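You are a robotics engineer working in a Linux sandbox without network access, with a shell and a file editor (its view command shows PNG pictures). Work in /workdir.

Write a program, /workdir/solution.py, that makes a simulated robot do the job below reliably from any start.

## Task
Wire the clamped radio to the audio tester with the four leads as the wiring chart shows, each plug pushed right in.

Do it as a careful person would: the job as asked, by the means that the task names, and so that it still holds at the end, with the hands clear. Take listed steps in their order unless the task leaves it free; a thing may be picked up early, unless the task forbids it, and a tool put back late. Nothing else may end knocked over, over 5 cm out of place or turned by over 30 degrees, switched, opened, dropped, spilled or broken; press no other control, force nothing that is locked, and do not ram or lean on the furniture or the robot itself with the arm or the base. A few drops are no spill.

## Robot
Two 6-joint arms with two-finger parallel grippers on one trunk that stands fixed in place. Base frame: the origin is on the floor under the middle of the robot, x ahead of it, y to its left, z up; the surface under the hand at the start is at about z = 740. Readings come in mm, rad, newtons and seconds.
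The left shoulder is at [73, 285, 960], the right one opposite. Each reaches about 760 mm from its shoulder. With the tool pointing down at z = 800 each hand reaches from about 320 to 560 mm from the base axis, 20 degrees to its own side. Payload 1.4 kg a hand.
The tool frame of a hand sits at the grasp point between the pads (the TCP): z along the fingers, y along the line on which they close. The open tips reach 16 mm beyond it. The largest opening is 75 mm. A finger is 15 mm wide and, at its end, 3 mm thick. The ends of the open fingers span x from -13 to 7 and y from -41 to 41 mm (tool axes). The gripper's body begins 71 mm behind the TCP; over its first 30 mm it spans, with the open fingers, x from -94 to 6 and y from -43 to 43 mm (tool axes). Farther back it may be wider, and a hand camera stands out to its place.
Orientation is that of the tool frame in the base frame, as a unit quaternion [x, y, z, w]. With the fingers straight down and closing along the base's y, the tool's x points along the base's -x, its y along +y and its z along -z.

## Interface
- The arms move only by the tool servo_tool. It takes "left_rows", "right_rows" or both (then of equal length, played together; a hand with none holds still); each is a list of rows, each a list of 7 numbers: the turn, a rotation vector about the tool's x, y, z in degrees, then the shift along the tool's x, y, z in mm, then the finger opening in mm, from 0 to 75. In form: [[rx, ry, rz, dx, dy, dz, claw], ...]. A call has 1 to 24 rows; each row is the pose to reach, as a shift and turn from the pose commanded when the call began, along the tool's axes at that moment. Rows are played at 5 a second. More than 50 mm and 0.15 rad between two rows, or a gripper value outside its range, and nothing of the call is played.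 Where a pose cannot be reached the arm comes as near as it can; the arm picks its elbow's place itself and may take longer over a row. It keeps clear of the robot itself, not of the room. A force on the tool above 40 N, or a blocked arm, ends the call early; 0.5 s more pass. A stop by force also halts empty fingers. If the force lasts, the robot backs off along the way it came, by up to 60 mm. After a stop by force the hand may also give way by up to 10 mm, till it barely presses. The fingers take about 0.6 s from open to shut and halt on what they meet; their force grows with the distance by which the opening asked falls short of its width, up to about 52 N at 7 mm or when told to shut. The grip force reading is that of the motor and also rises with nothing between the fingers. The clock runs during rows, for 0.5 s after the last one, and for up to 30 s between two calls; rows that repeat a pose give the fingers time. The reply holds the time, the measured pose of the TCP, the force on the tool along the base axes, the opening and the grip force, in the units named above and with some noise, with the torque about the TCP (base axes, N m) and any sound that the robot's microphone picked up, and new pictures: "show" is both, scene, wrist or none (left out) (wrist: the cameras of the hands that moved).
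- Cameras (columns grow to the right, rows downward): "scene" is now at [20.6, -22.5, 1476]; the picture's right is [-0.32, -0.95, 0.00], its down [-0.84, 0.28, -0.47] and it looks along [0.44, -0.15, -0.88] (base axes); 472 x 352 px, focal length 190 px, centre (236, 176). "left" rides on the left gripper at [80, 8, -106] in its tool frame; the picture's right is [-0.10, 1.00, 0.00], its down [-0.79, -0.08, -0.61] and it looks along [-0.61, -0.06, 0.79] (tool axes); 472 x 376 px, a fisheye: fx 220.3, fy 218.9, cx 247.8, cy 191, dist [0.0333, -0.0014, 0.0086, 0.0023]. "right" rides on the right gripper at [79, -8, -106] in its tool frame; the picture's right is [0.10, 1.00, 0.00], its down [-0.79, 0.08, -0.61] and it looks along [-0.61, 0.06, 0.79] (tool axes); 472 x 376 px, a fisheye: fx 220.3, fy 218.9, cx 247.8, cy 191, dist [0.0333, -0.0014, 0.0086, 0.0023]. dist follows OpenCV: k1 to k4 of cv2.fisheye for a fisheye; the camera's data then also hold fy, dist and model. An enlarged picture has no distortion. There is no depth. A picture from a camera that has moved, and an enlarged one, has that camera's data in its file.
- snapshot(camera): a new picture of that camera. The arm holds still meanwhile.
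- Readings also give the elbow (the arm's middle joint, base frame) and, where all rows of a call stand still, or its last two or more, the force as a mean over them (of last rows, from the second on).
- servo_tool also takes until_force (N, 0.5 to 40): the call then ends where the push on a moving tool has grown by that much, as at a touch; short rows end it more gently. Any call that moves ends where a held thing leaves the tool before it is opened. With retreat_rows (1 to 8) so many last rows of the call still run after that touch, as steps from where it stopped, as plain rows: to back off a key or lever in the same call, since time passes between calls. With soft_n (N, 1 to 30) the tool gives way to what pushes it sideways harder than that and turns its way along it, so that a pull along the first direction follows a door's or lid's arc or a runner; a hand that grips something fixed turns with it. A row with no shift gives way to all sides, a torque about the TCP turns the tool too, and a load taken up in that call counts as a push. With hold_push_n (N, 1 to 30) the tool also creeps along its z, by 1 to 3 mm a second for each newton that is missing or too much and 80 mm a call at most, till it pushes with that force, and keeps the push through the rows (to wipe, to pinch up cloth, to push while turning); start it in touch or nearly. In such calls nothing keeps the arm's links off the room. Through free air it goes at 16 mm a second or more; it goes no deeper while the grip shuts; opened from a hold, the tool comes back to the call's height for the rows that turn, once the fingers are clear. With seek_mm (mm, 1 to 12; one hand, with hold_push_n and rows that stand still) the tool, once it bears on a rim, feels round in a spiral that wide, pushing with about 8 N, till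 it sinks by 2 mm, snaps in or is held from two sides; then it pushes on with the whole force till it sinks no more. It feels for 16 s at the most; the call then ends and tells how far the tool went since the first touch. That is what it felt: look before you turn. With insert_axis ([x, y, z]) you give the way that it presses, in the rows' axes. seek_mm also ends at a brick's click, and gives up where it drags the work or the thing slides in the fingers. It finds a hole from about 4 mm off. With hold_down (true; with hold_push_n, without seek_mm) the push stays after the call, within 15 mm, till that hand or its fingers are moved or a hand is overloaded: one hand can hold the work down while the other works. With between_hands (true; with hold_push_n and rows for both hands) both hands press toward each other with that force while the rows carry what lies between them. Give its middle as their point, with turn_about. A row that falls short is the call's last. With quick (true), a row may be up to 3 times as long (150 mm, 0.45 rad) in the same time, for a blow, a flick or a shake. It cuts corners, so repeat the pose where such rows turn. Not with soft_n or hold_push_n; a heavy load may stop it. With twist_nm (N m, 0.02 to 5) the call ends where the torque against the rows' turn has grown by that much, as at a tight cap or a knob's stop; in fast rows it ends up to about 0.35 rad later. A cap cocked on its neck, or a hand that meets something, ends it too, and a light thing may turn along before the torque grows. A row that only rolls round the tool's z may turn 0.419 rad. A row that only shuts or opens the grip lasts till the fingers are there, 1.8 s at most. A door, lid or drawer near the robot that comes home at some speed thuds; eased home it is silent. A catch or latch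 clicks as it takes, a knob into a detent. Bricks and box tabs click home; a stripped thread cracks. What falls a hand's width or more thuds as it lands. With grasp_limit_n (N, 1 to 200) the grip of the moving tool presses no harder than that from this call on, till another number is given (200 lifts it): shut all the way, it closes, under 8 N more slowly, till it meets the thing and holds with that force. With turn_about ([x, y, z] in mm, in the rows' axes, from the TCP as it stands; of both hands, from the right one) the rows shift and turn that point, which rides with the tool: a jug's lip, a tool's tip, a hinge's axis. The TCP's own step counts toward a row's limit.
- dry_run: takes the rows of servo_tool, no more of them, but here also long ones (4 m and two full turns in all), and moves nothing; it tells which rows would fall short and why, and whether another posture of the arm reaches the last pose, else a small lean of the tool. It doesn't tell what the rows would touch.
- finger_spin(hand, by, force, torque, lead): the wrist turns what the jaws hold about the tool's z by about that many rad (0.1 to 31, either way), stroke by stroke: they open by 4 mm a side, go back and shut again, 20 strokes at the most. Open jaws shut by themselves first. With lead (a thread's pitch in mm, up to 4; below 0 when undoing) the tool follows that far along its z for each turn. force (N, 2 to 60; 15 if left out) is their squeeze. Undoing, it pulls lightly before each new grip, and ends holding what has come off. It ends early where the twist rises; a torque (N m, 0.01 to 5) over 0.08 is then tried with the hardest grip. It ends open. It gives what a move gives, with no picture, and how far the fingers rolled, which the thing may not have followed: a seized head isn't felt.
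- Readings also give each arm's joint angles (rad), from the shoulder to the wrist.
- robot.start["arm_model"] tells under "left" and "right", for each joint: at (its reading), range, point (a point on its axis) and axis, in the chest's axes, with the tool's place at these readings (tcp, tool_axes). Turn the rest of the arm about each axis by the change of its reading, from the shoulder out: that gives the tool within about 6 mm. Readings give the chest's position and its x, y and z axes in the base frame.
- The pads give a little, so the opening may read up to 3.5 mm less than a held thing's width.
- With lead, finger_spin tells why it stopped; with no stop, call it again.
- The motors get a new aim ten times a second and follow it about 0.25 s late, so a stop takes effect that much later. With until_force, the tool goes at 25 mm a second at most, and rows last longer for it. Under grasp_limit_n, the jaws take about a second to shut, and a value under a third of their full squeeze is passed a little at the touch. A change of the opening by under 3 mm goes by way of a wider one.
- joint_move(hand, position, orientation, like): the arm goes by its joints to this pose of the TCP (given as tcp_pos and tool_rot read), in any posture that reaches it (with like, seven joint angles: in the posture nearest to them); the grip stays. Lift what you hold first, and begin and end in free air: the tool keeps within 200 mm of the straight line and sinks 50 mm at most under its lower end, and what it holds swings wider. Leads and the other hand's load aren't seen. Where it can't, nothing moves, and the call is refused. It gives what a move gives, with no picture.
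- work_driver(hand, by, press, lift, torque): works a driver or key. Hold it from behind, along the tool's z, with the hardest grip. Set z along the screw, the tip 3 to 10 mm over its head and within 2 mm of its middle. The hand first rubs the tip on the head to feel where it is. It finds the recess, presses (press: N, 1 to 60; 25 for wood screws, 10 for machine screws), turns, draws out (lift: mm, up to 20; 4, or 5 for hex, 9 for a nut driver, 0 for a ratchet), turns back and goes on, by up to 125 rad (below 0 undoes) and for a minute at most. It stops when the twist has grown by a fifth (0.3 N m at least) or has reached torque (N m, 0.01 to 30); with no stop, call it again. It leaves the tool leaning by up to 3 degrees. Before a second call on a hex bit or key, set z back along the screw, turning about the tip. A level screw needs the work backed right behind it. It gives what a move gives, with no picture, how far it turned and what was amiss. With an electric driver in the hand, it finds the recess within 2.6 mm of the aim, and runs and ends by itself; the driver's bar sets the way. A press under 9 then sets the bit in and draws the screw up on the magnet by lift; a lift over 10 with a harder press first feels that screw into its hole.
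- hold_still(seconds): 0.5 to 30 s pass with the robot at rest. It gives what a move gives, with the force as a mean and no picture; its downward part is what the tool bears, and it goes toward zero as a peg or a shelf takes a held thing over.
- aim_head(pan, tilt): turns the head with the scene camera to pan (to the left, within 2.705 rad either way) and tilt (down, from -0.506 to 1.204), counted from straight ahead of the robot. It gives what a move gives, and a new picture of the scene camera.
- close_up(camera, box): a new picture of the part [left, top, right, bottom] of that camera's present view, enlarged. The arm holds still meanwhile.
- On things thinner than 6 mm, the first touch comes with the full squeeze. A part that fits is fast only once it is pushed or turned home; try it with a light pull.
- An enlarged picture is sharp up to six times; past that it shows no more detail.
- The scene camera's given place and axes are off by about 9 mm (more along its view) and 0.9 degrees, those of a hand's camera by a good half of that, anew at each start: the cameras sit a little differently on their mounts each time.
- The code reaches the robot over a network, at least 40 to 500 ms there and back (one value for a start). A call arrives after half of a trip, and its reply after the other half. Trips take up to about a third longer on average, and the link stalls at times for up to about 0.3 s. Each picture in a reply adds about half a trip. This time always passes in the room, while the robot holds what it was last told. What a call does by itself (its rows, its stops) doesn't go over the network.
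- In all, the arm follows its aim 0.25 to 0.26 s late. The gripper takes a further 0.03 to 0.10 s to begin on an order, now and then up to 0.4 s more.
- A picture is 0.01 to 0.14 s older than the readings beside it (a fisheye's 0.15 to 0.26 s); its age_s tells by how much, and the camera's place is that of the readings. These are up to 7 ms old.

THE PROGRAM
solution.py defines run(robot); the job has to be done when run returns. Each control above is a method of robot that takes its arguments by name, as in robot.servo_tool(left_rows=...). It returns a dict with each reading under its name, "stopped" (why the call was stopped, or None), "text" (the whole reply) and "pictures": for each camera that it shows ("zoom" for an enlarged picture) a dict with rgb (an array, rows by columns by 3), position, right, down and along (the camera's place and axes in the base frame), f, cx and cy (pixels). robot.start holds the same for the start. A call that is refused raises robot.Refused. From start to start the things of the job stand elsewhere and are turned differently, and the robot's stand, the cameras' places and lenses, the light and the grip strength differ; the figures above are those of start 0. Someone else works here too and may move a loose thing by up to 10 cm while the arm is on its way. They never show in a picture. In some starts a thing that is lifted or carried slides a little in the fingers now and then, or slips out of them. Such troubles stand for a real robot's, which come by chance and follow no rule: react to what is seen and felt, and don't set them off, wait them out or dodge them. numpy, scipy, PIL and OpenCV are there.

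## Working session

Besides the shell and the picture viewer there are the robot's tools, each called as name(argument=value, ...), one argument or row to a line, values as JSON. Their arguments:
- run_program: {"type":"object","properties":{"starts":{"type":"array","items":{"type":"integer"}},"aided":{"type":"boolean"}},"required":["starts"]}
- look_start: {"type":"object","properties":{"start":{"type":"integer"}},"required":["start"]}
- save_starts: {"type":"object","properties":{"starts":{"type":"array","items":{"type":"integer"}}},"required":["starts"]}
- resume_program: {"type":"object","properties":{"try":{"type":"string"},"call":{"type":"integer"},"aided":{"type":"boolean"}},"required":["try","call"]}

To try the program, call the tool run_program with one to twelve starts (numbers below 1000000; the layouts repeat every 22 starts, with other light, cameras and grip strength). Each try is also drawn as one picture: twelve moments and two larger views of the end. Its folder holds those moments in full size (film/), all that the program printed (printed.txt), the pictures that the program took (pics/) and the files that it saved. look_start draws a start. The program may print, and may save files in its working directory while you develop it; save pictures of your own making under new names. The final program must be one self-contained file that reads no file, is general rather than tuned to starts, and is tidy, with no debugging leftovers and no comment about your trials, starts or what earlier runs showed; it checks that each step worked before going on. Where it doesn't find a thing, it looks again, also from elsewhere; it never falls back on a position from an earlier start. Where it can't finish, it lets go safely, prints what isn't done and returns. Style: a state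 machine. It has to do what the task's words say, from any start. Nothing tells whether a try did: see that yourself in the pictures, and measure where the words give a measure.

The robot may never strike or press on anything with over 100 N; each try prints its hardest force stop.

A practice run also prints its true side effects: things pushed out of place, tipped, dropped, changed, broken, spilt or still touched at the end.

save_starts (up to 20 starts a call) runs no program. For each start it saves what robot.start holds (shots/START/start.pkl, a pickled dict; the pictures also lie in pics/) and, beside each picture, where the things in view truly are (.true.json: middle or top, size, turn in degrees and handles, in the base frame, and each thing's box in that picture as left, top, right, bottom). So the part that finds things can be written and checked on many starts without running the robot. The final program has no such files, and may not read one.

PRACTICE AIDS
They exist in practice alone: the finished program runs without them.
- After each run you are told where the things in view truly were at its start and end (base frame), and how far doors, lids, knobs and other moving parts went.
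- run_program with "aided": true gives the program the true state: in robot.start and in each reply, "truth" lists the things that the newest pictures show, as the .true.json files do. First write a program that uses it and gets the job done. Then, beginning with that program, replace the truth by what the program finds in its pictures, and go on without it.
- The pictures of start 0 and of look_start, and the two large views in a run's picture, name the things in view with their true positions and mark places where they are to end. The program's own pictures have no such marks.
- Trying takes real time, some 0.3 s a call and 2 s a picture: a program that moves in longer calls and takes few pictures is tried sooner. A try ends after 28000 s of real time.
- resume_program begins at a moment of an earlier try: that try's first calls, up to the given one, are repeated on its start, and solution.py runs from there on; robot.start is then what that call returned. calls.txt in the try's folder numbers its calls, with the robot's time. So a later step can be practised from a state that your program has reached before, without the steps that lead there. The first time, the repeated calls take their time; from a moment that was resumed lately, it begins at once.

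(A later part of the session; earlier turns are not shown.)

View /workdir/runs/017_start1/film.png

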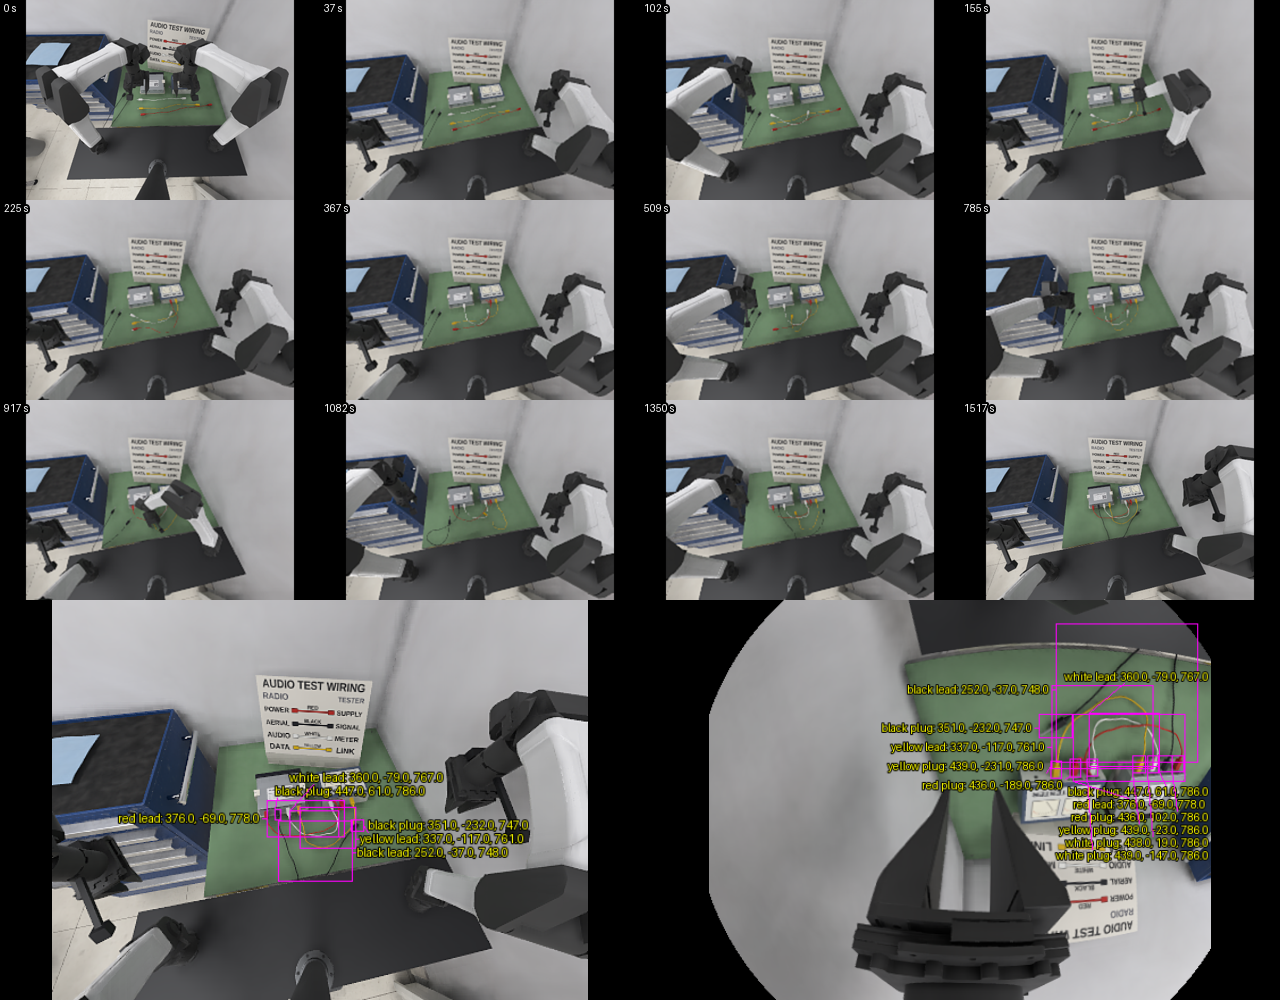

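```bash
cd /workdir && tail -n +151 runs/017_start1/log.txt | grep -v crept | cut -c1-175 | sed 's/np.int64//g; s/np.float64//g; s/F None //' | head -190
```

```text
 466.6   [87] bench  q 0.82 0.89 at [325.1 115.3 751.3] 97 rel [-1.1 -0.2  2.9 -0.4 -0.7  0.4] true [326.0, 110.0, 747.0] 95.0 90
 475.3   [88] hand  q 0.89 0.75 at [384.3 -15.3 789.5] -1 rel [ 0.2 -0.1  2.8 -0.1 -1.2 -0.2] true [386.0, -20.0, 788.0] -1.0 90
 475.3   [89] sight NONE (20, 20, (41), 42)
 477.0   [90] sight NONE (20, 20, (41), 42)
 478.4   [91] sight NONE (20, 20, (41), 42)
 478.4 !! carry Interrupted the panel is not recognised
 478.4 RECOVER
 482.6   stopped stopped in row 5 (right hand): the force on the tool changed by as much as was asked; the commanded pose now l
 496.3 [92] JOB yellow left -> radio cost 2.8 lean 35 roll 0 at [350.8 -21.1] -12 true [356.0, -27.0, 748.0] -12.0 88
 514.2   [93] bench  q 0.79 1.00 at [353.  -26.1 744.6] -12 rel [ -0.3  -5.1 -63.2   1.4   3.5  -0.3] true [356.0, -27.0, 748.0] -12.0 88
 516.2   [94] bench  q 1.00 0.97 at [352.4 -27.2 745.1] -13 rel [  0.4  -2.6 -15.2   0.7   3.6  -0.4] true [356.0, -27.0, 748.0] -12.0 88
 517.7   [95] bench  q 0.86 0.68 at [353.4 -27.9 744.9] -13 rel [ 0.1 -1.4 -0.   0.3  3.6 -0.8] true [356.0, -27.0, 748.0] -12.0 88
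 523.5   [96] hand  q 0.74 1.00 at [385.6 -13.7 781.3] -0 rel [ 0.2 -0.4 -3.4  0.6 21.1  0.1] true [385.0, -14.0, 788.0] 1.0 92
 523.5   [97] miss [-38.2   8.9  -8.5] tilt [-0.5 17.8  0.7] q [9, 9, 27, 28] true [385.0, -14.0, 788.0] 1.0 92
 526.0   [98] miss [-10.6   0.8   1.3] tilt [-0.8  0.1 -0.1] q [14, 14, 39, 39] true [409.0, -21.0, 790.0] 0.0 109
 527.6   [99] miss [-9.   0.2 -2.3] tilt [ 0.5 -0.3 -0.4] q [12, 12, 37, 37] true [411.0, -22.0, 786.0] -1.0 109
 529.5   [100] miss [-4.4 -1.4  1.4] tilt [-0.1 -0.1 -0.1] q [14, 14, 35, 35] true [416.0, -24.0, 790.0] 0.0 109
 531.5   [101] miss [-4.1  1.2  0.7] tilt [0.2 0.  0.3] q [13, 13, 41, 41] true [416.0, -22.0, 789.0] 0.0 109
 533.5   [102] miss [-6.7  2.  -1.9] tilt [0.4 0.1 0. ] q [12, 12, 39, 39] true [415.0, -21.0, 788.0] 0.0 109
 535.6   [103] miss [-2.5 -3.1  2.7] tilt [-0.3 -0.2  0.1] q [15, 15, 40, 40] true [418.0, -25.0, 791.0] 0.0 109
 537.6   [104] miss [-5.9  5.  -3.7] tilt [ 0.7 -0.2  0.2] q [12, 12, 38, 38] true [414.0, -18.0, 785.0] 0.0 109
 539.6   [105] miss [-2.5 -3.3  1.1] tilt [-0.5  0.2 -0.4] q [15, 15, 40, 40] true [418.0, -26.0, 790.0] -1.0 109
 541.7   [106] miss [-5.9  1.4 -1.8] tilt [0.3 0.2 0.1] q [12, 12, 36, 38] true [415.0, -21.0, 787.0] 0.0 109
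 541.7 ENTER
 544.2   [107] miss [ 6.1 -0.6  5.5] tilt [-0.1 -0.4 -0.1] q [15, 15, 39, 40] true [427.0, -23.0, 794.0] 0.0 109
 546.2   [108] hand  q 0.86 0.87 at [407.2 -21.7 772.8] -1 rel [ 3.1 -0.5 -5.3  1.2 21.8  0.7] true [403.0, -19.0, 781.0] 0.0 108
 546.2   [109] miss [-15.3   3.5  -8.6] tilt [1.2 1.8 0.5] q [13, 13, 41, 41] true [403.0, -19.0, 781.0] 0.0 108
 548.5   [110] miss [-7.9 -3.6  0.5] tilt [-0.2 -0.   0.1] q [14, 14, 36, 36] true [409.0, -26.0, 790.0] -1.0 110
 550.5   [111] miss [-4.9  4.6  0.8] tilt [ 0.3 -0.3  0.2] q [12, 12, 33, 33] true [412.0, -18.0, 790.0] -1.0 110
 552.6   [112] miss [-3.2 -2.1  3.8] tilt [-0.4 -0.4 -0.3] q [15, 15, 42, 43] true [414.0, -24.0, 793.0] -1.0 110
 554.6   [113] miss [-3.3 -1.7  4.1] tilt [-0.5 -0.2  0.2] q [15, 15, 40, 41] true [413.0, -24.0, 793.0] -1.0 110
 556.6   [114] miss [-4.4  1.5  1.1] tilt [ 0.1 -0.   0.2] q [13, 13, 37, 37] true [412.0, -21.0, 791.0] -1.0 109
 558.8   [115] miss [-2.7 -2.9  1.8] tilt [-0.1  0.1 -0.1] q [15, 15, 40, 40] true [414.0, -25.0, 791.0] -1.0 110
 560.8   [116] miss [-5.8  3.2 -2.7] tilt [ 0.4 -0.  -0.1] q [12, 12, 38, 38] true [411.0, -19.0, 787.0] -1.0 109
 562.9   [117] miss [-3.5 -1.5  1. ] tilt [-0.2 -0.1  0.1] q [15, 15, 39, 39] true [413.0, -24.0, 790.0] -1.0 110
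 564.9   [118] miss [-4.1 -0.5 -0.3] tilt [-0.2  0.1  0.1] q [14, 14, 39, 39] true [413.0, -22.0, 789.0] -1.0 109
 564.9 ENTER
 567.4   [119] miss [10.2 -1.5  7.2] tilt [-0.7 -1.1  0.2] q [15, 15, 37, 39] true [427.0, -24.0, 796.0] -1.0 110
 569.4   [120] hand  q 0.84 0.85 at [406.7 -24.  774.5] -1 rel [ 3.8 -0.8 -5.7  1.6 22.2  0.9] true [401.0, -21.0, 783.0] -1.0 109
 569.4   [121] miss [-15.4   1.3  -6.9] tilt [0.6 0.8 0.4] q [14, 14, 40, 40] true [401.0, -21.0, 783.0] -1.0 109
 571.8   [122] miss [-10.    1.5  -2.8] tilt [1.  0.1 0.2] q [12, 12, 34, 34] true [406.0, -21.0, 787.0] -1.0 109
 573.7   [123] miss [-3.8 -0.8  4.5] tilt [-0.5 -0.2  0.1] q [14, 14, 37, 38] true [412.0, -24.0, 795.0] -1.0 110
 575.7   [124] miss [-4.9  0.1  3.7] tilt [-0.6 -0.2 -0.3] q [15, 15, 40, 42] true [411.0, -22.0, 793.0] -2.0 110
 577.7   [125] miss [-3.7 -2.   2. ] tilt [-0.3  0.2 -0.3] q [15, 15, 38, 39] true [412.0, -24.0, 791.0] -2.0 110
 579.8   [126] miss [-2.6 -0.7  1.6] tilt [ 0.2 -0.4  0. ] q [14, 14, 38, 38] true [413.0, -23.0, 791.0] -1.0 110
 581.8   [127] miss [-5.1  1.2 -1.8] tilt [-0.1 -0.   0.2] q [13, 13, 38, 38] true [411.0, -21.0, 787.0] -1.0 110
 583.8   [128] miss [-5.3  0.3 -1.7] tilt [0.2 0.  0.2] q [13, 13, 38, 38] true [412.0, -22.0, 789.0] -1.0 110
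 585.8   [129] miss [-3.5 -0.9 -1. ] tilt [ 0.   0.4 -0.2] q [14, 14, 39, 39] true [412.0, -23.0, 789.0] -1.0 110
 587.9   [130] miss [-6.2  2.6 -3.2] tilt [ 0.8  0.2 -0.2] q [12, 12, 37, 37] true [410.0, -20.0, 787.0] -1.0 110
 587.9 ENTER
 590.3   [131] miss [10.9  0.4  7.8] tilt [-0.7 -0.9  0.4] q [15, 15, 39, 40] true [427.0, -22.0, 797.0] -1.0 111
 592.3   [132] hand  q 0.89 0.86 at [406.4 -22.  776.9] -1 rel [ 4.2 -0.8 -5.9  1.8 22.   1. ] true [400.0, -19.0, 785.0] -1.0 110
 592.3   [133] miss [-16.1   3.3  -3.7] tilt [0.7 0.  0.2] q [11, 11, 39, 39] true [400.0, -19.0, 785.0] -1.0 110
 594.6   [134] miss [-9.6  0.3  0.4] tilt [ 0.2 -0.4  0.2] q [13, 13, 31, 31] true [406.0, -22.0, 790.0] -1.0 110
 596.4   [135] miss [-4.2 -1.   2.4] tilt [-0.1 -0.  -0. ] q [15, 15, 38, 39] true [411.0, -23.0, 792.0] -2.0 110
 598.5   [136] miss [-4.4 -1.   2.2] tilt [-0.2 -0.1 -0.4] q [14, 14, 37, 37] true [411.0, -22.0, 792.0] -2.0 110
 600.5   [137] miss [-3.6 -1.3  2.3] tilt [-0.3 -0.2 -0.3] q [15, 15, 41, 41] true [412.0, -24.0, 793.0] -2.0 110
 602.5   [138] miss [-3.8  0.   2. ] tilt [-0.4  0.   0.3] q [14, 14, 36, 37] true [411.0, -22.0, 791.0] -1.0 110
 604.5   [139] miss [-4.   0.4  0.6] tilt [0.2 0.1 0.2] q [14, 14, 39, 39] true [411.0, -22.0, 790.0] -1.0 110
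 604.5 ENTER
 606.8   [140] miss [11.6 -0.9  6.6] tilt [-0.8 -1.   0.4] q [15, 15, 39, 39] true [427.0, -23.0, 796.0] -1.0 111
 608.8   [141] hand  q 0.93 0.86 at [405.9 -21.5 772.1] -1 rel [ 4.  -0.7 -5.7  2.  22.8  1.1] true [400.0, -19.0, 781.0] -2.0 109
 608.8   [142] miss [-16.3   3.7  -9.2] tilt [ 0.8  1.4 -0. ] q [13, 13, 36, 36] true [400.0, -19.0, 781.0] -2.0 109
 611.1   [143] miss [-10.1  -2.3  -0.8] tilt [0.4 0.4 0.1] q [13, 13, 36, 36] true [405.0, -24.0, 788.0] -2.0 110
 612.8   [144] miss [-2.8 -0.1  2.9] tilt [-0.2 -0.8  0.5] q [13, 13, 37, 37] true [413.0, -22.0, 792.0] -1.0 111
 614.8   [145] miss [-5.6  1.1  3.2] tilt [ 0.  -0.3 -0.4] q [14, 14, 35, 35] true [410.0, -21.0, 792.0] -2.0 111
 616.8   [146] miss [-1.5 -3.   7.3] tilt [-0.7 -0.1  0.2] q [15, 15, 40, 40] true [414.0, -25.0, 797.0] -1.0 111
 619.0   [147] miss [-5.4  1.8 -1.4] tilt [ 0. -0.  0.] q [13, 13, 38, 38] true [411.0, -20.0, 788.0] -1.0 110
 621.1   [148] miss [-3.6  1.  -0.5] tilt [-0.1 -0.3  0.2] q [13, 13, 35, 35] true [413.0, -22.0, 790.0] -1.0 110
 623.1   [149] miss [-4.6 -0.9 -1.1] tilt [ 0.1  0.3 -0.1] q [13, 13, 39, 39] true [411.0, -23.0, 789.0] -2.0 110
 625.1   [150] miss [-5.5  1.7 -2.2] tilt [ 0.5  0.4 -0.1] q [13, 13, 34, 34] true [411.0, -20.0, 788.0] -2.0 110
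 627.1   [151] miss [-4.1 -0.7  0.3] tilt [ 0.2  0.  -0.4] q [14, 14, 36, 36] true [412.0, -23.0, 790.0] -2.0 110
 627.1 ENTER
 629.4   [152] miss [17.7  0.1 14.1] tilt [-1.9 -1.8  1.5] q [15, 15, 39, 39] true [433.0, -23.0, 803.0] 0.0 112
 631.4   [153] hand  q 0.84 0.86 at [407.  -24.8 778. ] -1 rel [ 4.3 -0.9 -5.7  2.1 22.   0.8] true [401.0, -22.0, 786.0] -2.0 110
 631.4   [154] miss [-15.2   0.4  -2.6] tilt [ 0.2 -0.4 -0. ] q [13, 13, 39, 39] true [401.0, -22.0, 786.0] -2.0 110
 633.4   [155] miss [-8.9 -1.1  0.4] tilt [ 0.1 -0.6 -0.2] q [13, 13, 37, 38] true [406.0, -23.0, 790.0] -2.0 110
 635.2   [156] miss [-3.6 -0.2  2.9] tilt [-0.3 -0.1  0.2] q [13, 13, 32, 34] true [412.0, -22.0, 792.0] -1.0 110
 637.2   [157] miss [-5.6  0.2  1.2] tilt [ 0.1 -0.2 -0.1] q [13, 13, 39, 39] true [410.0, -21.0, 791.0] -1.0 109
 637.2 ENTER
 639.6   [158] miss [11.2 -1.8  9.4] tilt [-0.9 -0.3  0.3] q [15, 15, 41, 42] true [427.0, -24.0, 799.0] -1.0 110
 641.7   [159] hand  q 0.79 0.89 at [405.5 -23.  776.2] -1 rel [ 4.3 -0.8 -5.8  2.1 22.5  1. ] true [399.0, -20.0, 785.0] -2.0 109
 641.7   [160] miss [-16.6   2.   -5.5] tilt [0.4 1.3 0.1] q [12, 12, 37, 37] true [399.0, -20.0, 785.0] -2.0 109
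 643.9   [161] miss [-11.4  -0.8  -0.2] tilt [-0.1  0.  -0.1] q [13, 13, 39, 40] true [404.0, -22.0, 789.0] -2.0 110
 645.5   [162] miss [-2.7  1.5  3.8] tilt [-0.  -0.2 -0.2] q [14, 14, 33, 34] true [413.0, -20.0, 793.0] -2.0 110
 647.5   [163] miss [-2.4 -3.4  7.1] tilt [-0.7 -0.5 -0.2] q [15, 15, 41, 41] true [413.0, -25.0, 796.0] -2.0 111
 649.8   [164] miss [-5.3 -0.5  0.6] tilt [-0.1  0.1  0.4] q [14, 14, 38, 39] true [410.0, -23.0, 790.0] -1.0 110
 649.8 ENTER
 652.2   [165] miss [11.8 -0.6  7.6] tilt [-0.8 -1.1  0.4] q [15, 15, 40, 40] true [427.0, -23.0, 796.0] -1.0 111
 654.2   [166] hand  q 0.84 0.92 at [403.6 -23.9 774.1] -2 rel [ 3.2 -0.5 -4.6  2.2 20.3  0.6] true [399.0, -21.0, 782.0] -2.0 110
 654.2   [167] miss [-18.5   1.1  -5.8] tilt [ 0.8 -1.7 -0.3] q [14, 14, 36, 36] true [399.0, -21.0, 782.0] -2.0 110
 656.5   [168] sight NONE (11, 11, (31), 31)
 656.5 !! line_up Interrupted the panel was lost from view
 656.5 RECOVER
 676.0 [169] JOB red right -> radio cost 5.9 lean 35 roll 0 at [274.3  97.4] 72 true [275.0, 92.0, 747.0] 72.0 90
 693.1   [170] bench  q 0.70 0.97 at [275.  106.3 746.5] 73 rel [  7.9   3.1 -65.3  -1.6  -3.    0.7] true [275.0, 92.0, 747.0] 72.0 90
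 695.3   [171] bench  q 0.81 0.97 at [273.  104.1 749.1] 73 rel [ -1.4   1.4 -12.5  -0.6  -3.8   0.3] true [275.0, 92.0, 747.0] 72.0 90
 696.9   [172] bench  q 0.85 0.93 at [272.6 103.3 749.9] 73 rel [-2.4 -0.1  0.4 -1.  -2.7 -0.1] true [275.0, 92.0, 747.0] 72.0 90
 698.2   [173] bench  q 0.88 0.92 at [272.7 102.6 750.4] 73 rel [-1.5  0.2  1.8 -0.3 -2.6 -0.4] true [275.0, 92.0, 747.0] 72.0 90
 699.6   [174] bench  q 0.83 0.90 at [272.6 102.7 750.4] 73 rel [-1.7 -0.   1.6 -0.  -2.3 -0.4] true [275.0, 92.0, 747.0] 72.0 90
 707.4   [175] hand  q 0.81 0.80 at [385.6 111.2 793.2] -1 rel [-2.7  0.1  2.6 -0.5 -0.8 -0.2] true [384.0, 105.0, 791.0] -1.0 88
 707.4   [176] miss [-39.7   0.7   2.8] tilt [-0.5  2.1 -1.4] q [11, 11, 16, 16] true [384.0, 106.0, 791.0] -1.0 89
 710.1   [177] miss [-14.7  -0.3  -3.9] tilt [-0.6  1.6 -0.5] q [10, 10, 23, 25] true [409.0, 103.0, 783.0] 0.0 90
 711.7   [178] miss [-6.3  1.7 -2.2] tilt [-0.2  1.3  0.2] q [12, 12, 29, 29] true [417.0, 105.0, 784.0] 1.0 91
 713.9   [179] miss [-8.1 -5.6 -9.7] tilt [-0.9  0.4  0.3] q [8, 8, 21, 22] true [417.0, 99.0, 778.0] 1.0 92
 715.9   [180] miss [-2.7  2.5  3.3] tilt [ 0.5  0.6 -0.3] q [15, 15, 35, 35] true [421.0, 106.0, 789.0] 0.0 93
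 718.2   [181] miss [-5.1 -1.3 -0. ] tilt [ 0.1  0.8 -0.5] q [12, 12, 25, 27] true [419.0, 102.0, 785.0] 0.0 93
 720.3   [182] miss [-6.1  1.   0.2] tilt [ 0.4 -0.1  0.5] q [13, 13, 26, 28] true [420.0, 104.0, 787.0] 1.0 94
 720.3 ENTER
 722.8   [183] miss [4.6 3.1 8.6] tilt [ 0.1 -0.4 -0. ] q [15, 15, 28, 28] true [427.0, 106.0, 794.0] 1.0 94
 724.8   [184] hand  q 0.79 0.80 at [406.7 106.6 782.2] 1 rel [-2.7 -0.   2.2 -0.9 -1.4 -0.5] true [407.0, 99.0, 778.0] 1.0 94
 724.8   [185] miss [-17.9  -4.3  -5.8] tilt [-1.3  0.2  0.4] q [11, 11, 18, 20] true [407.0, 99.0, 778.0] 1.0 94
 727.1   [186] miss [-9.1  3.   2.8] tilt [ 0.3 -1.4 -0.1] q [14, 14, 24, 25] true [415.0, 107.0, 789.0] 1.0 95
 729.3   [187] miss [-3.7  1.8  6.8] tilt [ 0.7 -0.1 -0.4] q [14, 14, 25, 25] true [419.0, 105.0, 792.0] 1.0 94
 731.5   [188] miss [-4.7  0.5  3.1] tilt [ 0.6 -0.4  0.1] q [13, 13, 22, 22] true [419.0, 104.0, 788.0] 1.0 94
 733.6   [189] miss [-3.7  1.6  0.3] tilt [-0.1  0.1  0.2] q [14, 14, 24, 24] true [420.0, 105.0, 786.0] 1.0 93
 735.6   [190] miss [-7.7 -2.9 -6.7] tilt [-0.7  1.2 -0.2] q [10, 10, 14, 15] true [417.0, 101.0, 779.0] 1.0 93
 737.6   [191] miss [-8.3 -0.5 -3.1] tilt [ 0.  -0.1  1.3] q [10, 10, 10, 10] true [418.0, 103.0, 782.0] 1.0 94
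 739.7   [192] miss [-2.8  4.   7.7] tilt [ 1.  -1.6  0. ] q [15, 15, 28, 28] true [422.0, 107.0, 793.0] 0.0 94
 741.9   [193] miss [-3.9 -2.7  3.1] tilt [-0.2  0.2 -1. ] q [12, 12, 22, 22] true [420.0, 102.0, 789.0] -1.0 93
 744.0   [194] miss [-3.2 -0.3 -1.1] tilt [-0.5  0.1 -0.3] q [12, 12, 24, 26] true [420.0, 103.0, 784.0] 1.0 93
 744.0 ENTER
 746.4   [195] miss [ 5.2 -0.6 -1.4] tilt [-0.3  0.1 -0.3] q [13, 13, 24, 26] true [429.0, 103.0, 785.0] 1.0 93
 746.4 PUSH
 750.7   heard snap
 750.7   [196] miss [11.2 -0.2 -1. ] tilt [ 0.4 -1.6  0.5] q [12, 12, 19, 19] true [436.0, 103.0, 785.0] 1.0 94
 750.7 RELEASE
 768.1 [197] JOB black left -> None cost 6.2 lean 35 roll 0 at [421.3 215.9] -30 true [430.0, 210.0, 747.0] -27.0 90
 786.1   [198] bench  q 0.85 0.94 at [425.6 210.2 736.1] -29 rel [  0.2  -2.1 -80.   -2.1  -1.    0.2] true [430.0, 210.0, 747.0] -27.0 90
 788.7   [199] bench  q 0.95 0.69 at [426.5 209.6 738.8] -28 rel [ 1.7  2.4 -9.3 -0.6 -1.4  1.6] true [430.0, 210.0, 747.0] -27.0 90
 790.1   [200] bench  q 0.93 0.57 at [425.5 210.5 739.8] -28 rel [-5.  -1.1 -2.1 -1.   0.7 -0.2] true [430.0, 210.0, 747.0] -27.0 90
 791.4   [201] bench  q 0.94 0.55 at [425.5 210.8 740. ] -28 rel [-1.5  0.3  0.3 -0.2  0.5  0.1] true [430.0, 210.0, 747.0] -27.0 90
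 794.9 RELAY
 809.3 [202] JOB tug white right [ 299.5 -104.9] -> [254.5 -26.9]
 809.3 TUG
 829.1   stopped stopped in row 9 (right hand): the force on the tool changed by as much as was asked; the commanded pose now l
 844.5 [203] JOB white right -> tester cost 7.1 lean 25 roll -7 at [ 302.8 -100.6] -36 true [307.0, -107.0, 747.0] -39.0 90
 861.9   [204] bench  q 0.95 0.96 at [301.3 -98.7 748.9] -37 rel [ -2.1  -1.3 -60.8  -0.4   3.8  -1.3] true [307.0, -107.0, 747.0] -39.0 90
 863.9   [205] bench  q 0.95 0.94 at [301.1 -98.9 748. ] -37 rel [ -0.4  -1.6 -16.7   0.6   1.6  -0. ] true [307.0, -107.0, 747.0] -39.0 90
 865.5   [206] bench  q 0.95 0.93 at [301.1 -99.4 747.6] -37 rel [ 1.  -0.  -0.6  0.6  0.9 -0.1] true [307.0, -107.0, 747.0] -39.0 90
 872.1   [207] hand  q 0.70 0.87 at [ 392.2 -143.5  788. ] -1 rel [ 3.1  0.1 -1.7 -6.4  1.8 -0. ] true [393.0, -146.0, 787.0] -2.0 90
 872.1   [208] miss [-29.7  -0.2  -0. ] tilt [ 1.   2.4 -1.7] q [9, 9, 14, 14] true [393.0, -146.0, 787.0] -2.0 90
 874.5   [209] miss [-19.9  -0.4  -3.6] tilt [0.1 1.3 0.4] q [7, 7, 22, 22] true [403.0, -148.0, 783.0] 0.0 91
 876.3   [210] miss [-2.5  1.9  2.1] tilt [ 0.4 -0.7  0.2] q [11, 11, 34, 34] true [421.0, -145.0, 788.0] 0.0 93
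 878.4   [211] miss [-3.5 -1.1  0.5] tilt [-0.2 -0.5 -0.5] q [9, 9, 38, 38] true [419.0, -148.0, 787.0] 0.0 93
 878.4 ENTER
 880.8   [212] miss [ 3.2 -0.   0.2] tilt [-0.  -0.1  0.1] q [10, 10, 34, 35] true [426.0, -147.0, 786.0] 0.0 92
 880.8 PUSH
 885.0   heard snap
 885.0   [213] miss [15.6 -0.3 -1. ] tilt [ 0.4 -0.6 -0.1] q [11, 11, 35, 35] true [439.0, -147.0, 785.0] 0.0 93
 885.0 RELEASE
 898.0 [214] JOB tug yellow right [273.6 -31.1] -> [ 308.3 -228.1]
 898.0 TUG
 917.2   stopped stopped in row 9 (right hand): the force on the tool changed by as much as was asked; the commanded pose now l
 930.3 [215] JOB black left -> radio cost 7.5 lean 30 roll 14 at [451.3 269.9] -24 true [457.0, 263.0, 747.0] -27.0 90
 944.0   [216] bench  q 0.76 0.90 at [453.6 266.3 736.1] -28 rel [ -0.1   2.5 -76.1   5.1   0.9  -4.4] true [457.0, 263.0, 747.0] -27.0 90
 946.4   [217] bench  q 0.97 0.82 at [452.5 265.4 739.4] -29 rel [ -1.4  -2.8 -12.8   0.1   1.2  -1.2] true [457.0, 263.0, 747.0] -27.0 90
 948.0   [218] bench  q 0.93 0.74 at [452.8 265.6 739.2] -29 rel [-0.9 -0.6 -3.2 -0.9  1.  -0.2] true [457.0, 263.0, 747.0] -27.0 90
 949.3   [219] bench  q 0.92 0.74 at [452.9 265.  738.9] -29 rel [-0.7 -0.6 -3.2 -1.2  0.9 -0.3] true [457.0, 263.0, 747.0] -27.0 90
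 950.7   [220] bench  q 0.93 0.75 at [452.9 265.7 738.7] -29 rel [-1.  -0.4 -3.3 -1.4  1.2 -0. ] true [457.0, 263.0, 747.0] -27.0 90
 952.0   [221] bench  q 0.86 0.74 at [452.8 266.2 738.4] -29 rel [-1.  -0.7 -3.2 -2.   0.9  0.1] true [457.0, 263.0, 747.0] -27.0 90
 959.1   [222] hand  q 0.86 0.54 at [371.2  62.4 796. ] -1 rel [-1.4 -0.2 -0.4 14.5  0.7 -0.9] true [376.0, 62.0, 802.0] 0.0 92
 959.1   [223] miss [-34.9   0.2  16.7] tilt [-1.8 -0.5 -0.3] q [7, 7, 31, 33] true [376.0, 62.0, 802.0] 0.0 92
 961.8   [224] miss [-18.3   1.5  -4.1] tilt [0.4 1.9 0.8] q [6, 6, 27, 27] true [393.0, 63.0, 782.0] 0.0 91
 963.6   [225] miss [-6.6 -0.6  1. ] tilt [-0.1 -0.5 -0.9] q [11, 11, 35, 36] true [405.0, 62.0, 787.0] -1.0 92
 963.6 ENTER
 966.2   [226] miss [6.3 0.6 1.1] tilt [ 0.  -0.7 -0. ] q [15, 15, 36, 36] true [418.0, 62.0, 787.0] 0.0 92
 966.2 PUSH
 970.7   [227] miss [29.2 -0.9 -1.8] tilt [-0.9  0.1  0.2] q [18, 18, 34, 35] true [441.0, 61.0, 786.0] 1.0 91
 975.5   heard snap
 975.5   [228] miss [35.7 -0.5 -1.5] tilt [-1.4 -0.9  0.5] q [21, 21, 38, 39] true [447.0, 61.0, 786.0] 1.0 90
 975.5 RELEASE
 989.1 [229] JOB black right -> tester cost 5.2 lean 35 roll 0 at [343.3 146.9] -6 true [352.0, 141.0, 747.0] -7.0 90
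1010.4   [230] bench  q 0.75 0.83 at [350.3 150.8 743.6] -7 rel [  6.    2.7 -68.2   1.7  -0.5  -0.6] true [352.0, 141.0, 747.0] -7.0 90
1012.6   [231] bench NONE q 0.34 0.50 at [340.9 150.2 749.5] -6 rel [ -7.4  -2.6 -10.6   1.6  -1.9   0. ] true [352.0, 141.0, 747.0] -7.0 90
1012.6 !! grasp Interrupted the plug was lost from view
1012.6 RECOVER
1028.9 [232] JOB black right -> tester cost 8.6 lean 35 roll 0 at [343.3 143.9] -6 true [352.0, 140.0, 747.0] -7.0 90
1050.4   [233] bench  q 0.72 0.82 at [348.1 150.2 743.7] -6 rel [  5.2   5.6 -68.    2.1  -1.4   0.1] true [352.0, 140.0, 747.0] -7.0 90
1052.6   [234] bench NONE q 0.36 0.55 at [333.7 150.6 748.6] -5 rel [-12.3   2.6  -8.7   1.6  -3.4   0.8] true [352.0, 140.0, 747.0] -7.0 90
1052.6 !! grasp Interrupted the plug was lost from view
1052.6 RECOVER
1069.3 [235] JOB yellow left -> radio cost 9.1 lean 35 roll -7 at [ 352.3 -123.1] 36 true [358.0, -126.0, 748.0] 37.0 87
1091.5   [236] bench  q 0.72 0.97 at [ 349.8 -126.2  748.6] 36 rel [ -1.6   5.6 -73.6   3.2  -2.8  -0. ] true [358.0, -126.0, 748.0] 37.0 87
1093.7   [237] bench  q 0.91 0.85 at [ 355.  -126.6  748.4] 37 rel [  2.9  -5.5 -12.1   0.6   2.7   0.3] true [358.0, -126.0, 748.0] 37.0 87
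1095.3   [238] bench  q 0.82 0.87 at [ 353.7 -127.7  749.8] 34 rel [ 0.6  2.4 -1.8  0.3  5.6 -2.9] true [357.0, -126.0, 748.0] 36.0 89
1101.8   [239] hand  q 0.76 0.98 at [386.4 -21.4 792.7] -1 rel [ 2.1 -1.3 -6.2 -6.6 20.7 -1.2] true [386.0, -22.0, 800.0] 1.0 95
1101.8   [240] miss [-37.    1.1   4. ] tilt [-2.1 13.9  0.3] q [18, 18, 33, 33] true [386.0, -22.0, 800.0] 1.0 95
1104.3   [241] miss [-10.7   2.5  -1.4] tilt [-0.9  0.8  0.7] q [14, 14, 41, 41] true [410.0, -20.0, 789.0] 0.0 108
1105.9   [242] miss [-8.9  2.5 -4.2] tilt [ 0.9  0.1 -0.1] q [13, 13, 32, 32] true [412.0, -20.0, 786.0] -1.0 109
```

```bash
cd /workdir && tail -n +151 runs/017_start1/log.txt | grep -v crept | cut -c1-175 | sed 's/np.int64//g; s/np.float64//g; s/F None //' | tail -n +191
```

```text
1108.0   [243] miss [-6.6 -0.2 -0.9] tilt [ 0.6 -0.5 -0.1] q [12, 12, 36, 36] true [414.0, -23.0, 789.0] -1.0 109
1108.0 ENTER
1110.5   [244] miss [ 6.1 -2.1  3. ] tilt [ 0.1 -0.2  0. ] q [10, 10, 30, 31] true [426.0, -24.0, 793.0] -1.0 109
1112.5   [245] hand  q 0.79 0.91 at [404.5 -24.7 773.7] -2 rel [ 3.1 -1.3 -7.4 -6.  23.2 -1.4] true [402.0, -23.0, 783.0] -1.0 108
1112.5   [246] miss [-17.9  -0.1  -8.6] tilt [ 1.4  3.5 -0.7] q [15, 15, 33, 33] true [402.0, -23.0, 783.0] -1.0 108
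1114.8   [247] sight NONE (15, 15, (33), 33)
1114.8 !! line_up Interrupted the panel was lost from view
1114.8 RECOVER
1119.5   stopped stopped in row 7 (left hand): the force on the tool changed by as much as was asked; the commanded pose now li
1134.4 [248] JOB tug black left [300.8 229.3] -> [440.8 229.3]
1134.4 TUG
1152.0   stopped stopped in row 9 (left hand): the force on the tool changed by as much as was asked; the commanded pose now li
1167.6 [249] JOB black right -> tester cost 8.9 lean 35 roll 7 at [341.8 122.9] -42 true [351.0, 113.0, 747.0] -42.0 90
1190.3   [250] bench  q 0.74 0.91 at [348.4 122.6 742.9] -40 rel [  4.1   6.6 -64.8   4.2  -2.2   2.1] true [351.0, 113.0, 747.0] -42.0 90
1192.5   [251] bench  q 0.86 0.78 at [345.8 123.5 747.5] -41 rel [ -0.7  -3.2 -13.7   1.6  -0.4  -0.2] true [351.0, 113.0, 747.0] -42.0 90
1194.0   [252] bench  q 0.56 0.56 at [345.6 122.7 746.6] -32 rel [-1.7 -1.2 -3.   0.3 -2.5  8.8] true [348.0, 109.0, 747.0] -48.0 90
1195.6   [253] bench NONE q 0.38 0.63 at [350.  124.8 746.1] -24 rel [ 3.   1.5 -2.3 -0.1 -1.7  7.2] true [348.0, 111.0, 747.0] -45.0 90
1195.6 !! grasp Interrupted the plug was lost from view
1195.6 RECOVER
1212.5 [254] JOB yellow left -> radio cost 10.1 lean 35 roll 0 at [350.8 -24.1] 18 true [352.0, -27.0, 752.0] 21.0 89
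1231.2   [255] bench  q 0.70 0.99 at [347.8 -25.6 750.8] 21 rel [ -2.7   2.2 -60.4   5.9   3.1   3. ] true [352.0, -27.0, 752.0] 21.0 89
1233.2   [256] bench  q 0.96 0.83 at [348.3 -27.6 749.9] 21 rel [ -1.   -4.3 -16.8   7.7   2.6  -0.7] true [352.0, -27.0, 752.0] 21.0 89
1234.7   [257] bench  q 0.94 0.57 at [352.  -27.5 749.4] 21 rel [ 4.6 -5.1  2.2  6.8 -1.3  0.5] true [352.0, -26.0, 752.0] 22.0 90
1236.0   [258] bench  q 0.72 0.68 at [353.1 -26.5 749.1] 20 rel [ 3.4  2.2 -0.3  7.8 -1.2 -1.1] true [352.0, -26.0, 752.0] 22.0 90
1237.4   [259] bench  q 0.57 0.60 at [348.5 -28.9 751.4] 12 rel [-4.4  2.8  2.2  5.5  2.6 -8.3] true [352.0, -26.0, 752.0] 22.0 90
1239.1   [260] bench NONE q 0.45 0.52 at [349.9 -32.6 751.4] -5 rel [ -0.1  -9.1   6.7   7.5  -0.5 -16.3] true [352.0, -26.0, 752.0] 22.0 90
1239.1 !! grasp Interrupted the plug was lost from view
1239.1 RECOVER
1252.6 [261] JOB black right -> tester cost 10.6 lean 25 roll 7 at [338.8 119.9] -48 true [345.0, 107.0, 747.0] -51.0 90
1275.7   [262] bench  q 0.78 0.95 at [341.1 120.2 742.5] -49 rel [  0.7   0.  -68.6   3.8  -2.8  -0.6] true [345.0, 107.0, 747.0] -51.0 90
1277.9   [263] bench  q 0.72 0.89 at [339.4 120.1 746.3] -48 rel [ -1.5  -2.3 -12.2   3.3  -0.6   0.2] true [345.0, 107.0, 747.0] -51.0 90
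1279.5   [264] bench  q 0.81 0.74 at [338.2 118.3 746.3] -49 rel [-0.9 -2.  -1.8  2.8 -0.7 -0.6] true [343.0, 106.0, 747.0] -52.0 90
1280.8   [265] bench  q 0.90 0.69 at [337.6 118.8 746.2] -49 rel [-1.6 -1.8 -1.7  3.1 -0.2 -0. ] true [343.0, 106.0, 747.0] -52.0 90
1282.1   [266] bench  q 0.81 0.70 at [338.  118.4 746. ] -50 rel [-0.8 -2.  -2.2  2.7 -0.6 -0.6] true [343.0, 106.0, 747.0] -52.0 90
1283.5   [267] bench  q 0.83 0.72 at [336.4 118.5 746.3] -50 rel [-2.3 -2.  -1.4  2.4  0.   0.4] true [343.0, 106.0, 747.0] -52.0 90
1291.7   [268] hand  q 0.90 0.80 at [ 371.8 -274.6  790.2] -1 rel [-1.6  0.6 -0.3  7.1 -1.2  0.6] true [378.0, -275.0, 792.0] -2.0 89
1291.7   [269] sight NONE (11, 11, (35), 35)
1293.5   [270] sight NONE (11, 11, (35), 35)
1294.8   [271] sight NONE (11, 11, (35), 35)
1294.8 !! carry Interrupted the panel is not recognised
1294.8 RECOVER
1299.2   stopped stopped in row 7 (right hand): the force on the tool changed by as much as was asked; the commanded pose now l
1308.1 [272] JOB tug yellow right [289.3 -70.6] -> [ 324.  -267.6]
1308.1 TUG
1326.5   stopped stopped in row 9 (right hand): the force on the tool changed by as much as was asked; the commanded pose now l
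1327.8 !! tug Interrupted no cable is between the fingers
1327.8 RECOVER
1338.4 [273] JOB yellow left -> radio cost 11.4 lean 35 roll 0 at [376.3 -55.6] 6 true [380.0, -58.0, 747.0] 10.0 90
1356.3   [274] bench  q 0.84 1.00 at [376.3 -56.9 746. ] 9 rel [ -1.6  -1.4 -63.3   0.6   3.4   3.1] true [380.0, -58.0, 747.0] 10.0 90
1358.3   [275] bench  q 0.85 0.99 at [377.  -59.3 746.4] 9 rel [ -0.   -2.5 -15.5   1.3   5.9   0.5] true [380.0, -58.0, 747.0] 10.0 90
1359.9   [276] bench  q 0.76 0.56 at [376.9 -59.6 745.8] 8 rel [ 1.4 -4.4  2.1 -0.3  1.6 -1.2] true [380.0, -58.0, 747.0] 10.0 90
1361.3   [277] bench  q 0.86 0.56 at [377.9 -59.2 746. ] 8 rel [-0.4  1.5  1.6  1.3  1.7 -0.2] true [380.0, -58.0, 747.0] 10.0 90
1362.6   [278] bench  q 0.82 0.56 at [378.1 -59.1 745.8] 8 rel [-0.2  0.7  2.1  1.1  1.8 -0.3] true [380.0, -58.0, 747.0] 10.0 90
1363.9   [279] bench  q 0.75 0.55 at [379.5 -58.3 745.9] 9 rel [0.8 0.3 2.  0.6 1.5 0. ] true [380.0, -58.0, 747.0] 10.0 90
1369.7   [280] hand  q 0.81 0.70 at [383.  -14.6 787.2] -1 rel [ 0.1 -0.4  2.6  0.1  1.9 -0.4] true [384.0, -15.0, 790.0] 0.0 92
1369.7   [281] miss [-39.3   7.9   5.8] tilt [-0.4  0.4  0.4] q [10, 10, 25, 25] true [384.0, -15.0, 790.0] 0.0 92
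1372.4   [282] miss [-16.6   1.7  -2.4] tilt [ 0.   0.2 -0.3] q [8, 8, 24, 24] true [406.0, -21.0, 782.0] 0.0 92
1374.2   [283] miss [-3.3 -0.7  0.1] tilt [-0.2 -0.  -0.5] q [11, 11, 23, 24] true [420.0, -24.0, 785.0] 0.0 93
1374.2 ENTER
1376.8   [284] miss [ 3.1 -2.4 -0.4] tilt [0.4 0.4 0.1] q [11, 11, 22, 23] true [425.0, -25.0, 785.0] 0.0 92
1376.8 PUSH
1381.1   heard snap
1381.1   [285] miss [15.8 -0.1 -1. ] tilt [-0.3 -0.3  0. ] q [11, 11, 29, 31] true [439.0, -23.0, 785.0] 0.0 93
1381.1 RELEASE
1396.2 [286] JOB tug black right [ 271.6 -239.4] -> [ 287.2 -150.8]
1396.2 TUG
1411.7   stopped stopped in row 9 (right hand): the force on the tool changed by as much as was asked; the commanded pose now l
1425.7 [287] JOB black right -> tester cost 15.7 lean 35 roll 0 at [ 340.3 -220.6] -54 true [351.0, -232.0, 747.0] -54.0 90
1442.4   [288] bench NONE q 0.42 0.67 at [ 346.9 -222.2  745.3] -53 rel [  6.4  -0.7 -64.4  -0.8   1.1   0.9] true [351.0, -232.0, 747.0] -54.0 90
1452.8 [289] JOB tug black right [ 251.8 -127.3] -> [267.4 -38.7]
1452.8 TUG
1469.8   note right hand out of reach, approached as far as the arm can: row 4 (row 4: the arm would meet the robot's body; short by 7.0 mm and 0.0 rad)
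1470.8   note right hand out of reach, approached as far as the arm can: row 1 (row 1: the arm would meet the robot's body; short by 4.0 mm and 0.0 rad)
1472.2 !! tug Interrupted no cable is between the fingers
1472.2 RECOVER
1484.0 [290] JOB tug black right [ 250.4 -126.3] -> [266.  -37.7]
1484.0 TUG
1504.4   note right hand out of reach, approached as far as the arm can: row 14 (row 14: the arm would meet the robot's body; short by 7.0 mm and 0.0 rad)
1506.0 !! tug Interrupted no cable is between the fingers
1506.0 FINISH
1517.3   note right hand out of reach, approached as far as the arm can: row 7 (row 7: joint 4 at its end (1 is at the shoulder); short by 5.0 mm and 0.052 rad)
1517.3 END seated 7 rounds 41 calls 883 pics 350 real 3052 cpu 216
```

```bash
cd /workdir && cat > dev/show.py <<'E'
import sys,glob,cv2,numpy as np,os
# usage: show.py run cols scale n n n-m ...
run=glob.glob('/workdir/runs/'+sys.argv[1]+'*')[0] if not os.path.isdir('/workdir/runs/'+sys.argv[1]) else '/workdir/runs/'+sys.argv[1]
cols=int(sys.argv[2]); k=float(sys.argv[3]); ns=[]
for a in sys.argv[4:]:
    if '-' in a: lo,hi=map(int,a.split('-')); ns+=range(lo,hi+1)
    else: ns.append(int(a))
ims=[cv2.imread(glob.glob(f'{run}/dbg/{n:03d}_*.jpg')[0]) for n in ns]
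ims=[cv2.resize(i,None,fx=k,fy=k,interpolation=cv2.INTER_AREA if k<1 else cv2.INTER_CUBIC) for i in ims]
rows=[ims[i:i+cols] for i in range(0,len(ims),cols)]
W=max(sum(i.shape[1] for i in r) for r in rows); out=[]
for r in rows:
    h=max(i.shape[0] for i in r); o=np.zeros((h,W,3),np.uint8); x=0
    for i in r: o[:i.shape[0],x:x+i.shape[1]]=i; x+=i.shape[1]
    out.append(o)
out=np.vstack(out); cv2.imwrite('/workdir/tmp/a.png',out); print(out.shape)
E
python3 dev/show.py 017_start1 3 1 12-15 64-67 79
```

```text
(1416, 1416, 3)
```

View /workdir/tmp/a.png

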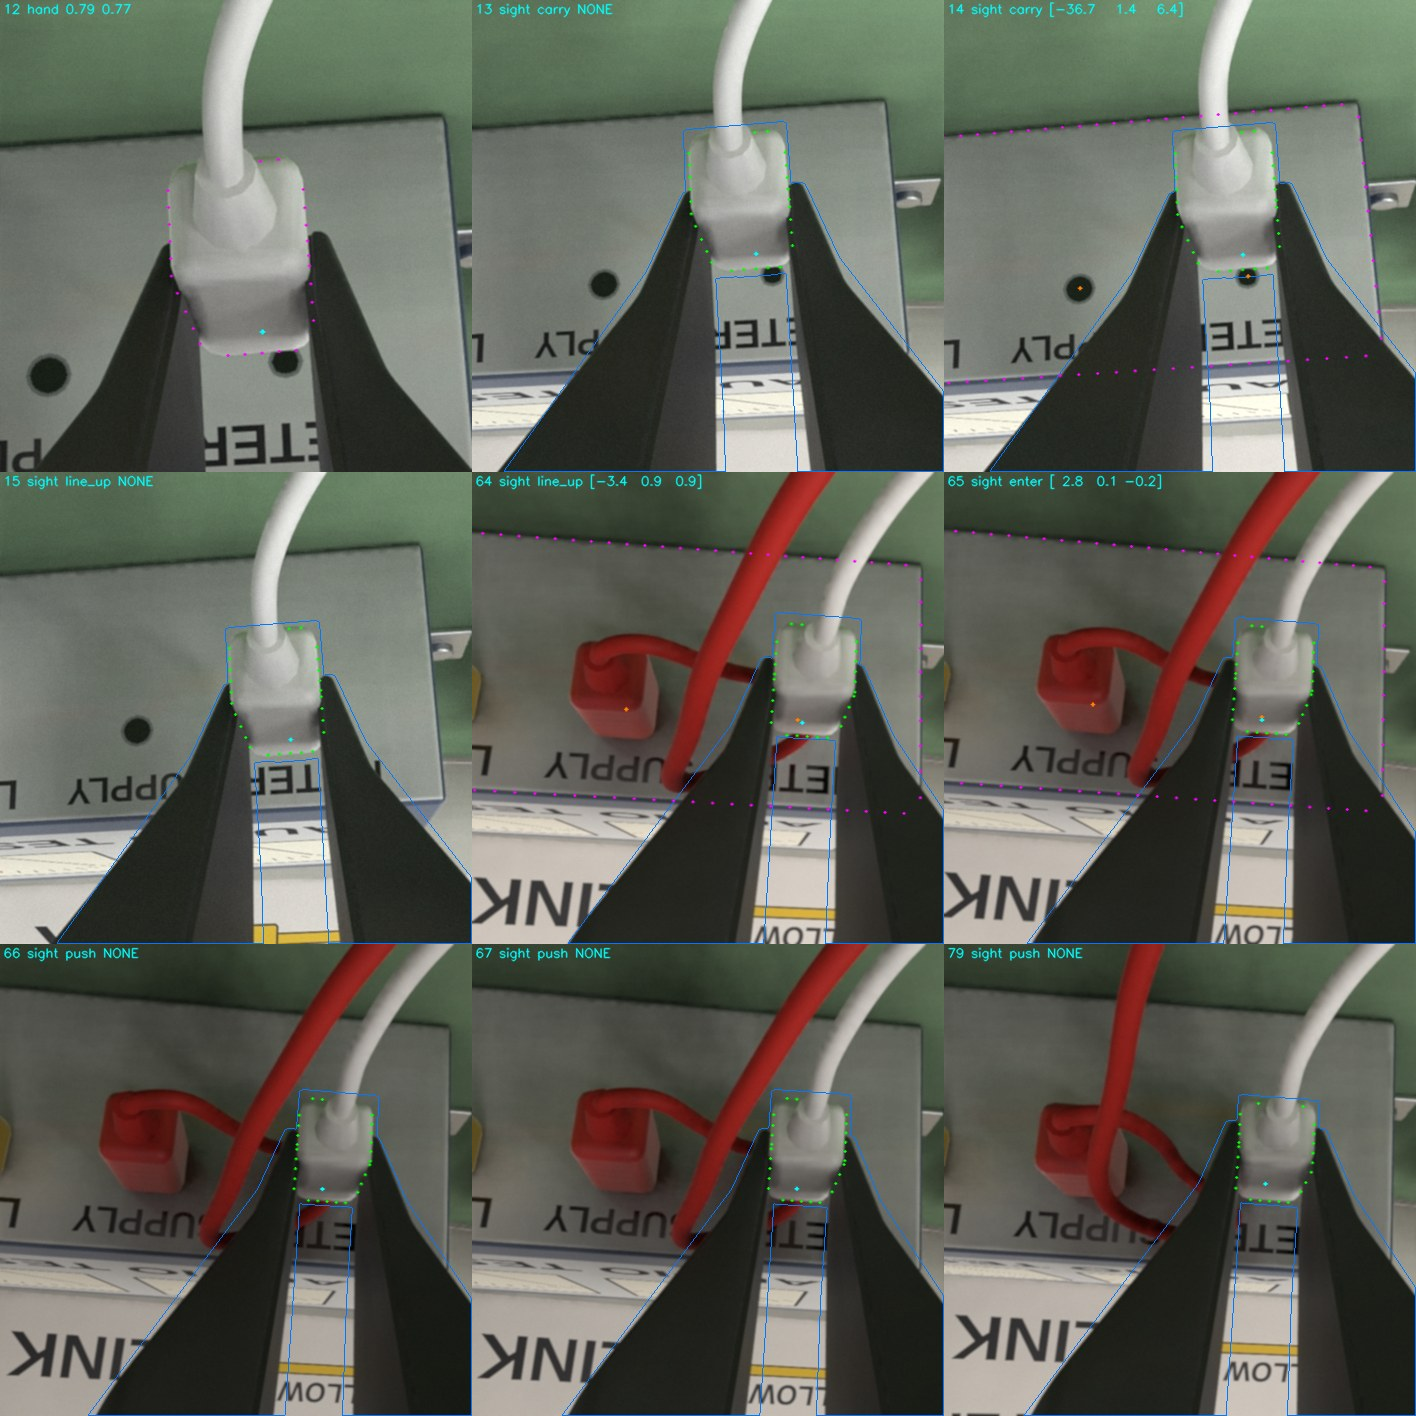

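```bash
cd /workdir && python3 dev/show.py 017_start1 3 0.8 4 16 27 40 53 68 81 169 197 215 229 287
```

```text
(1368, 1440, 3)
```

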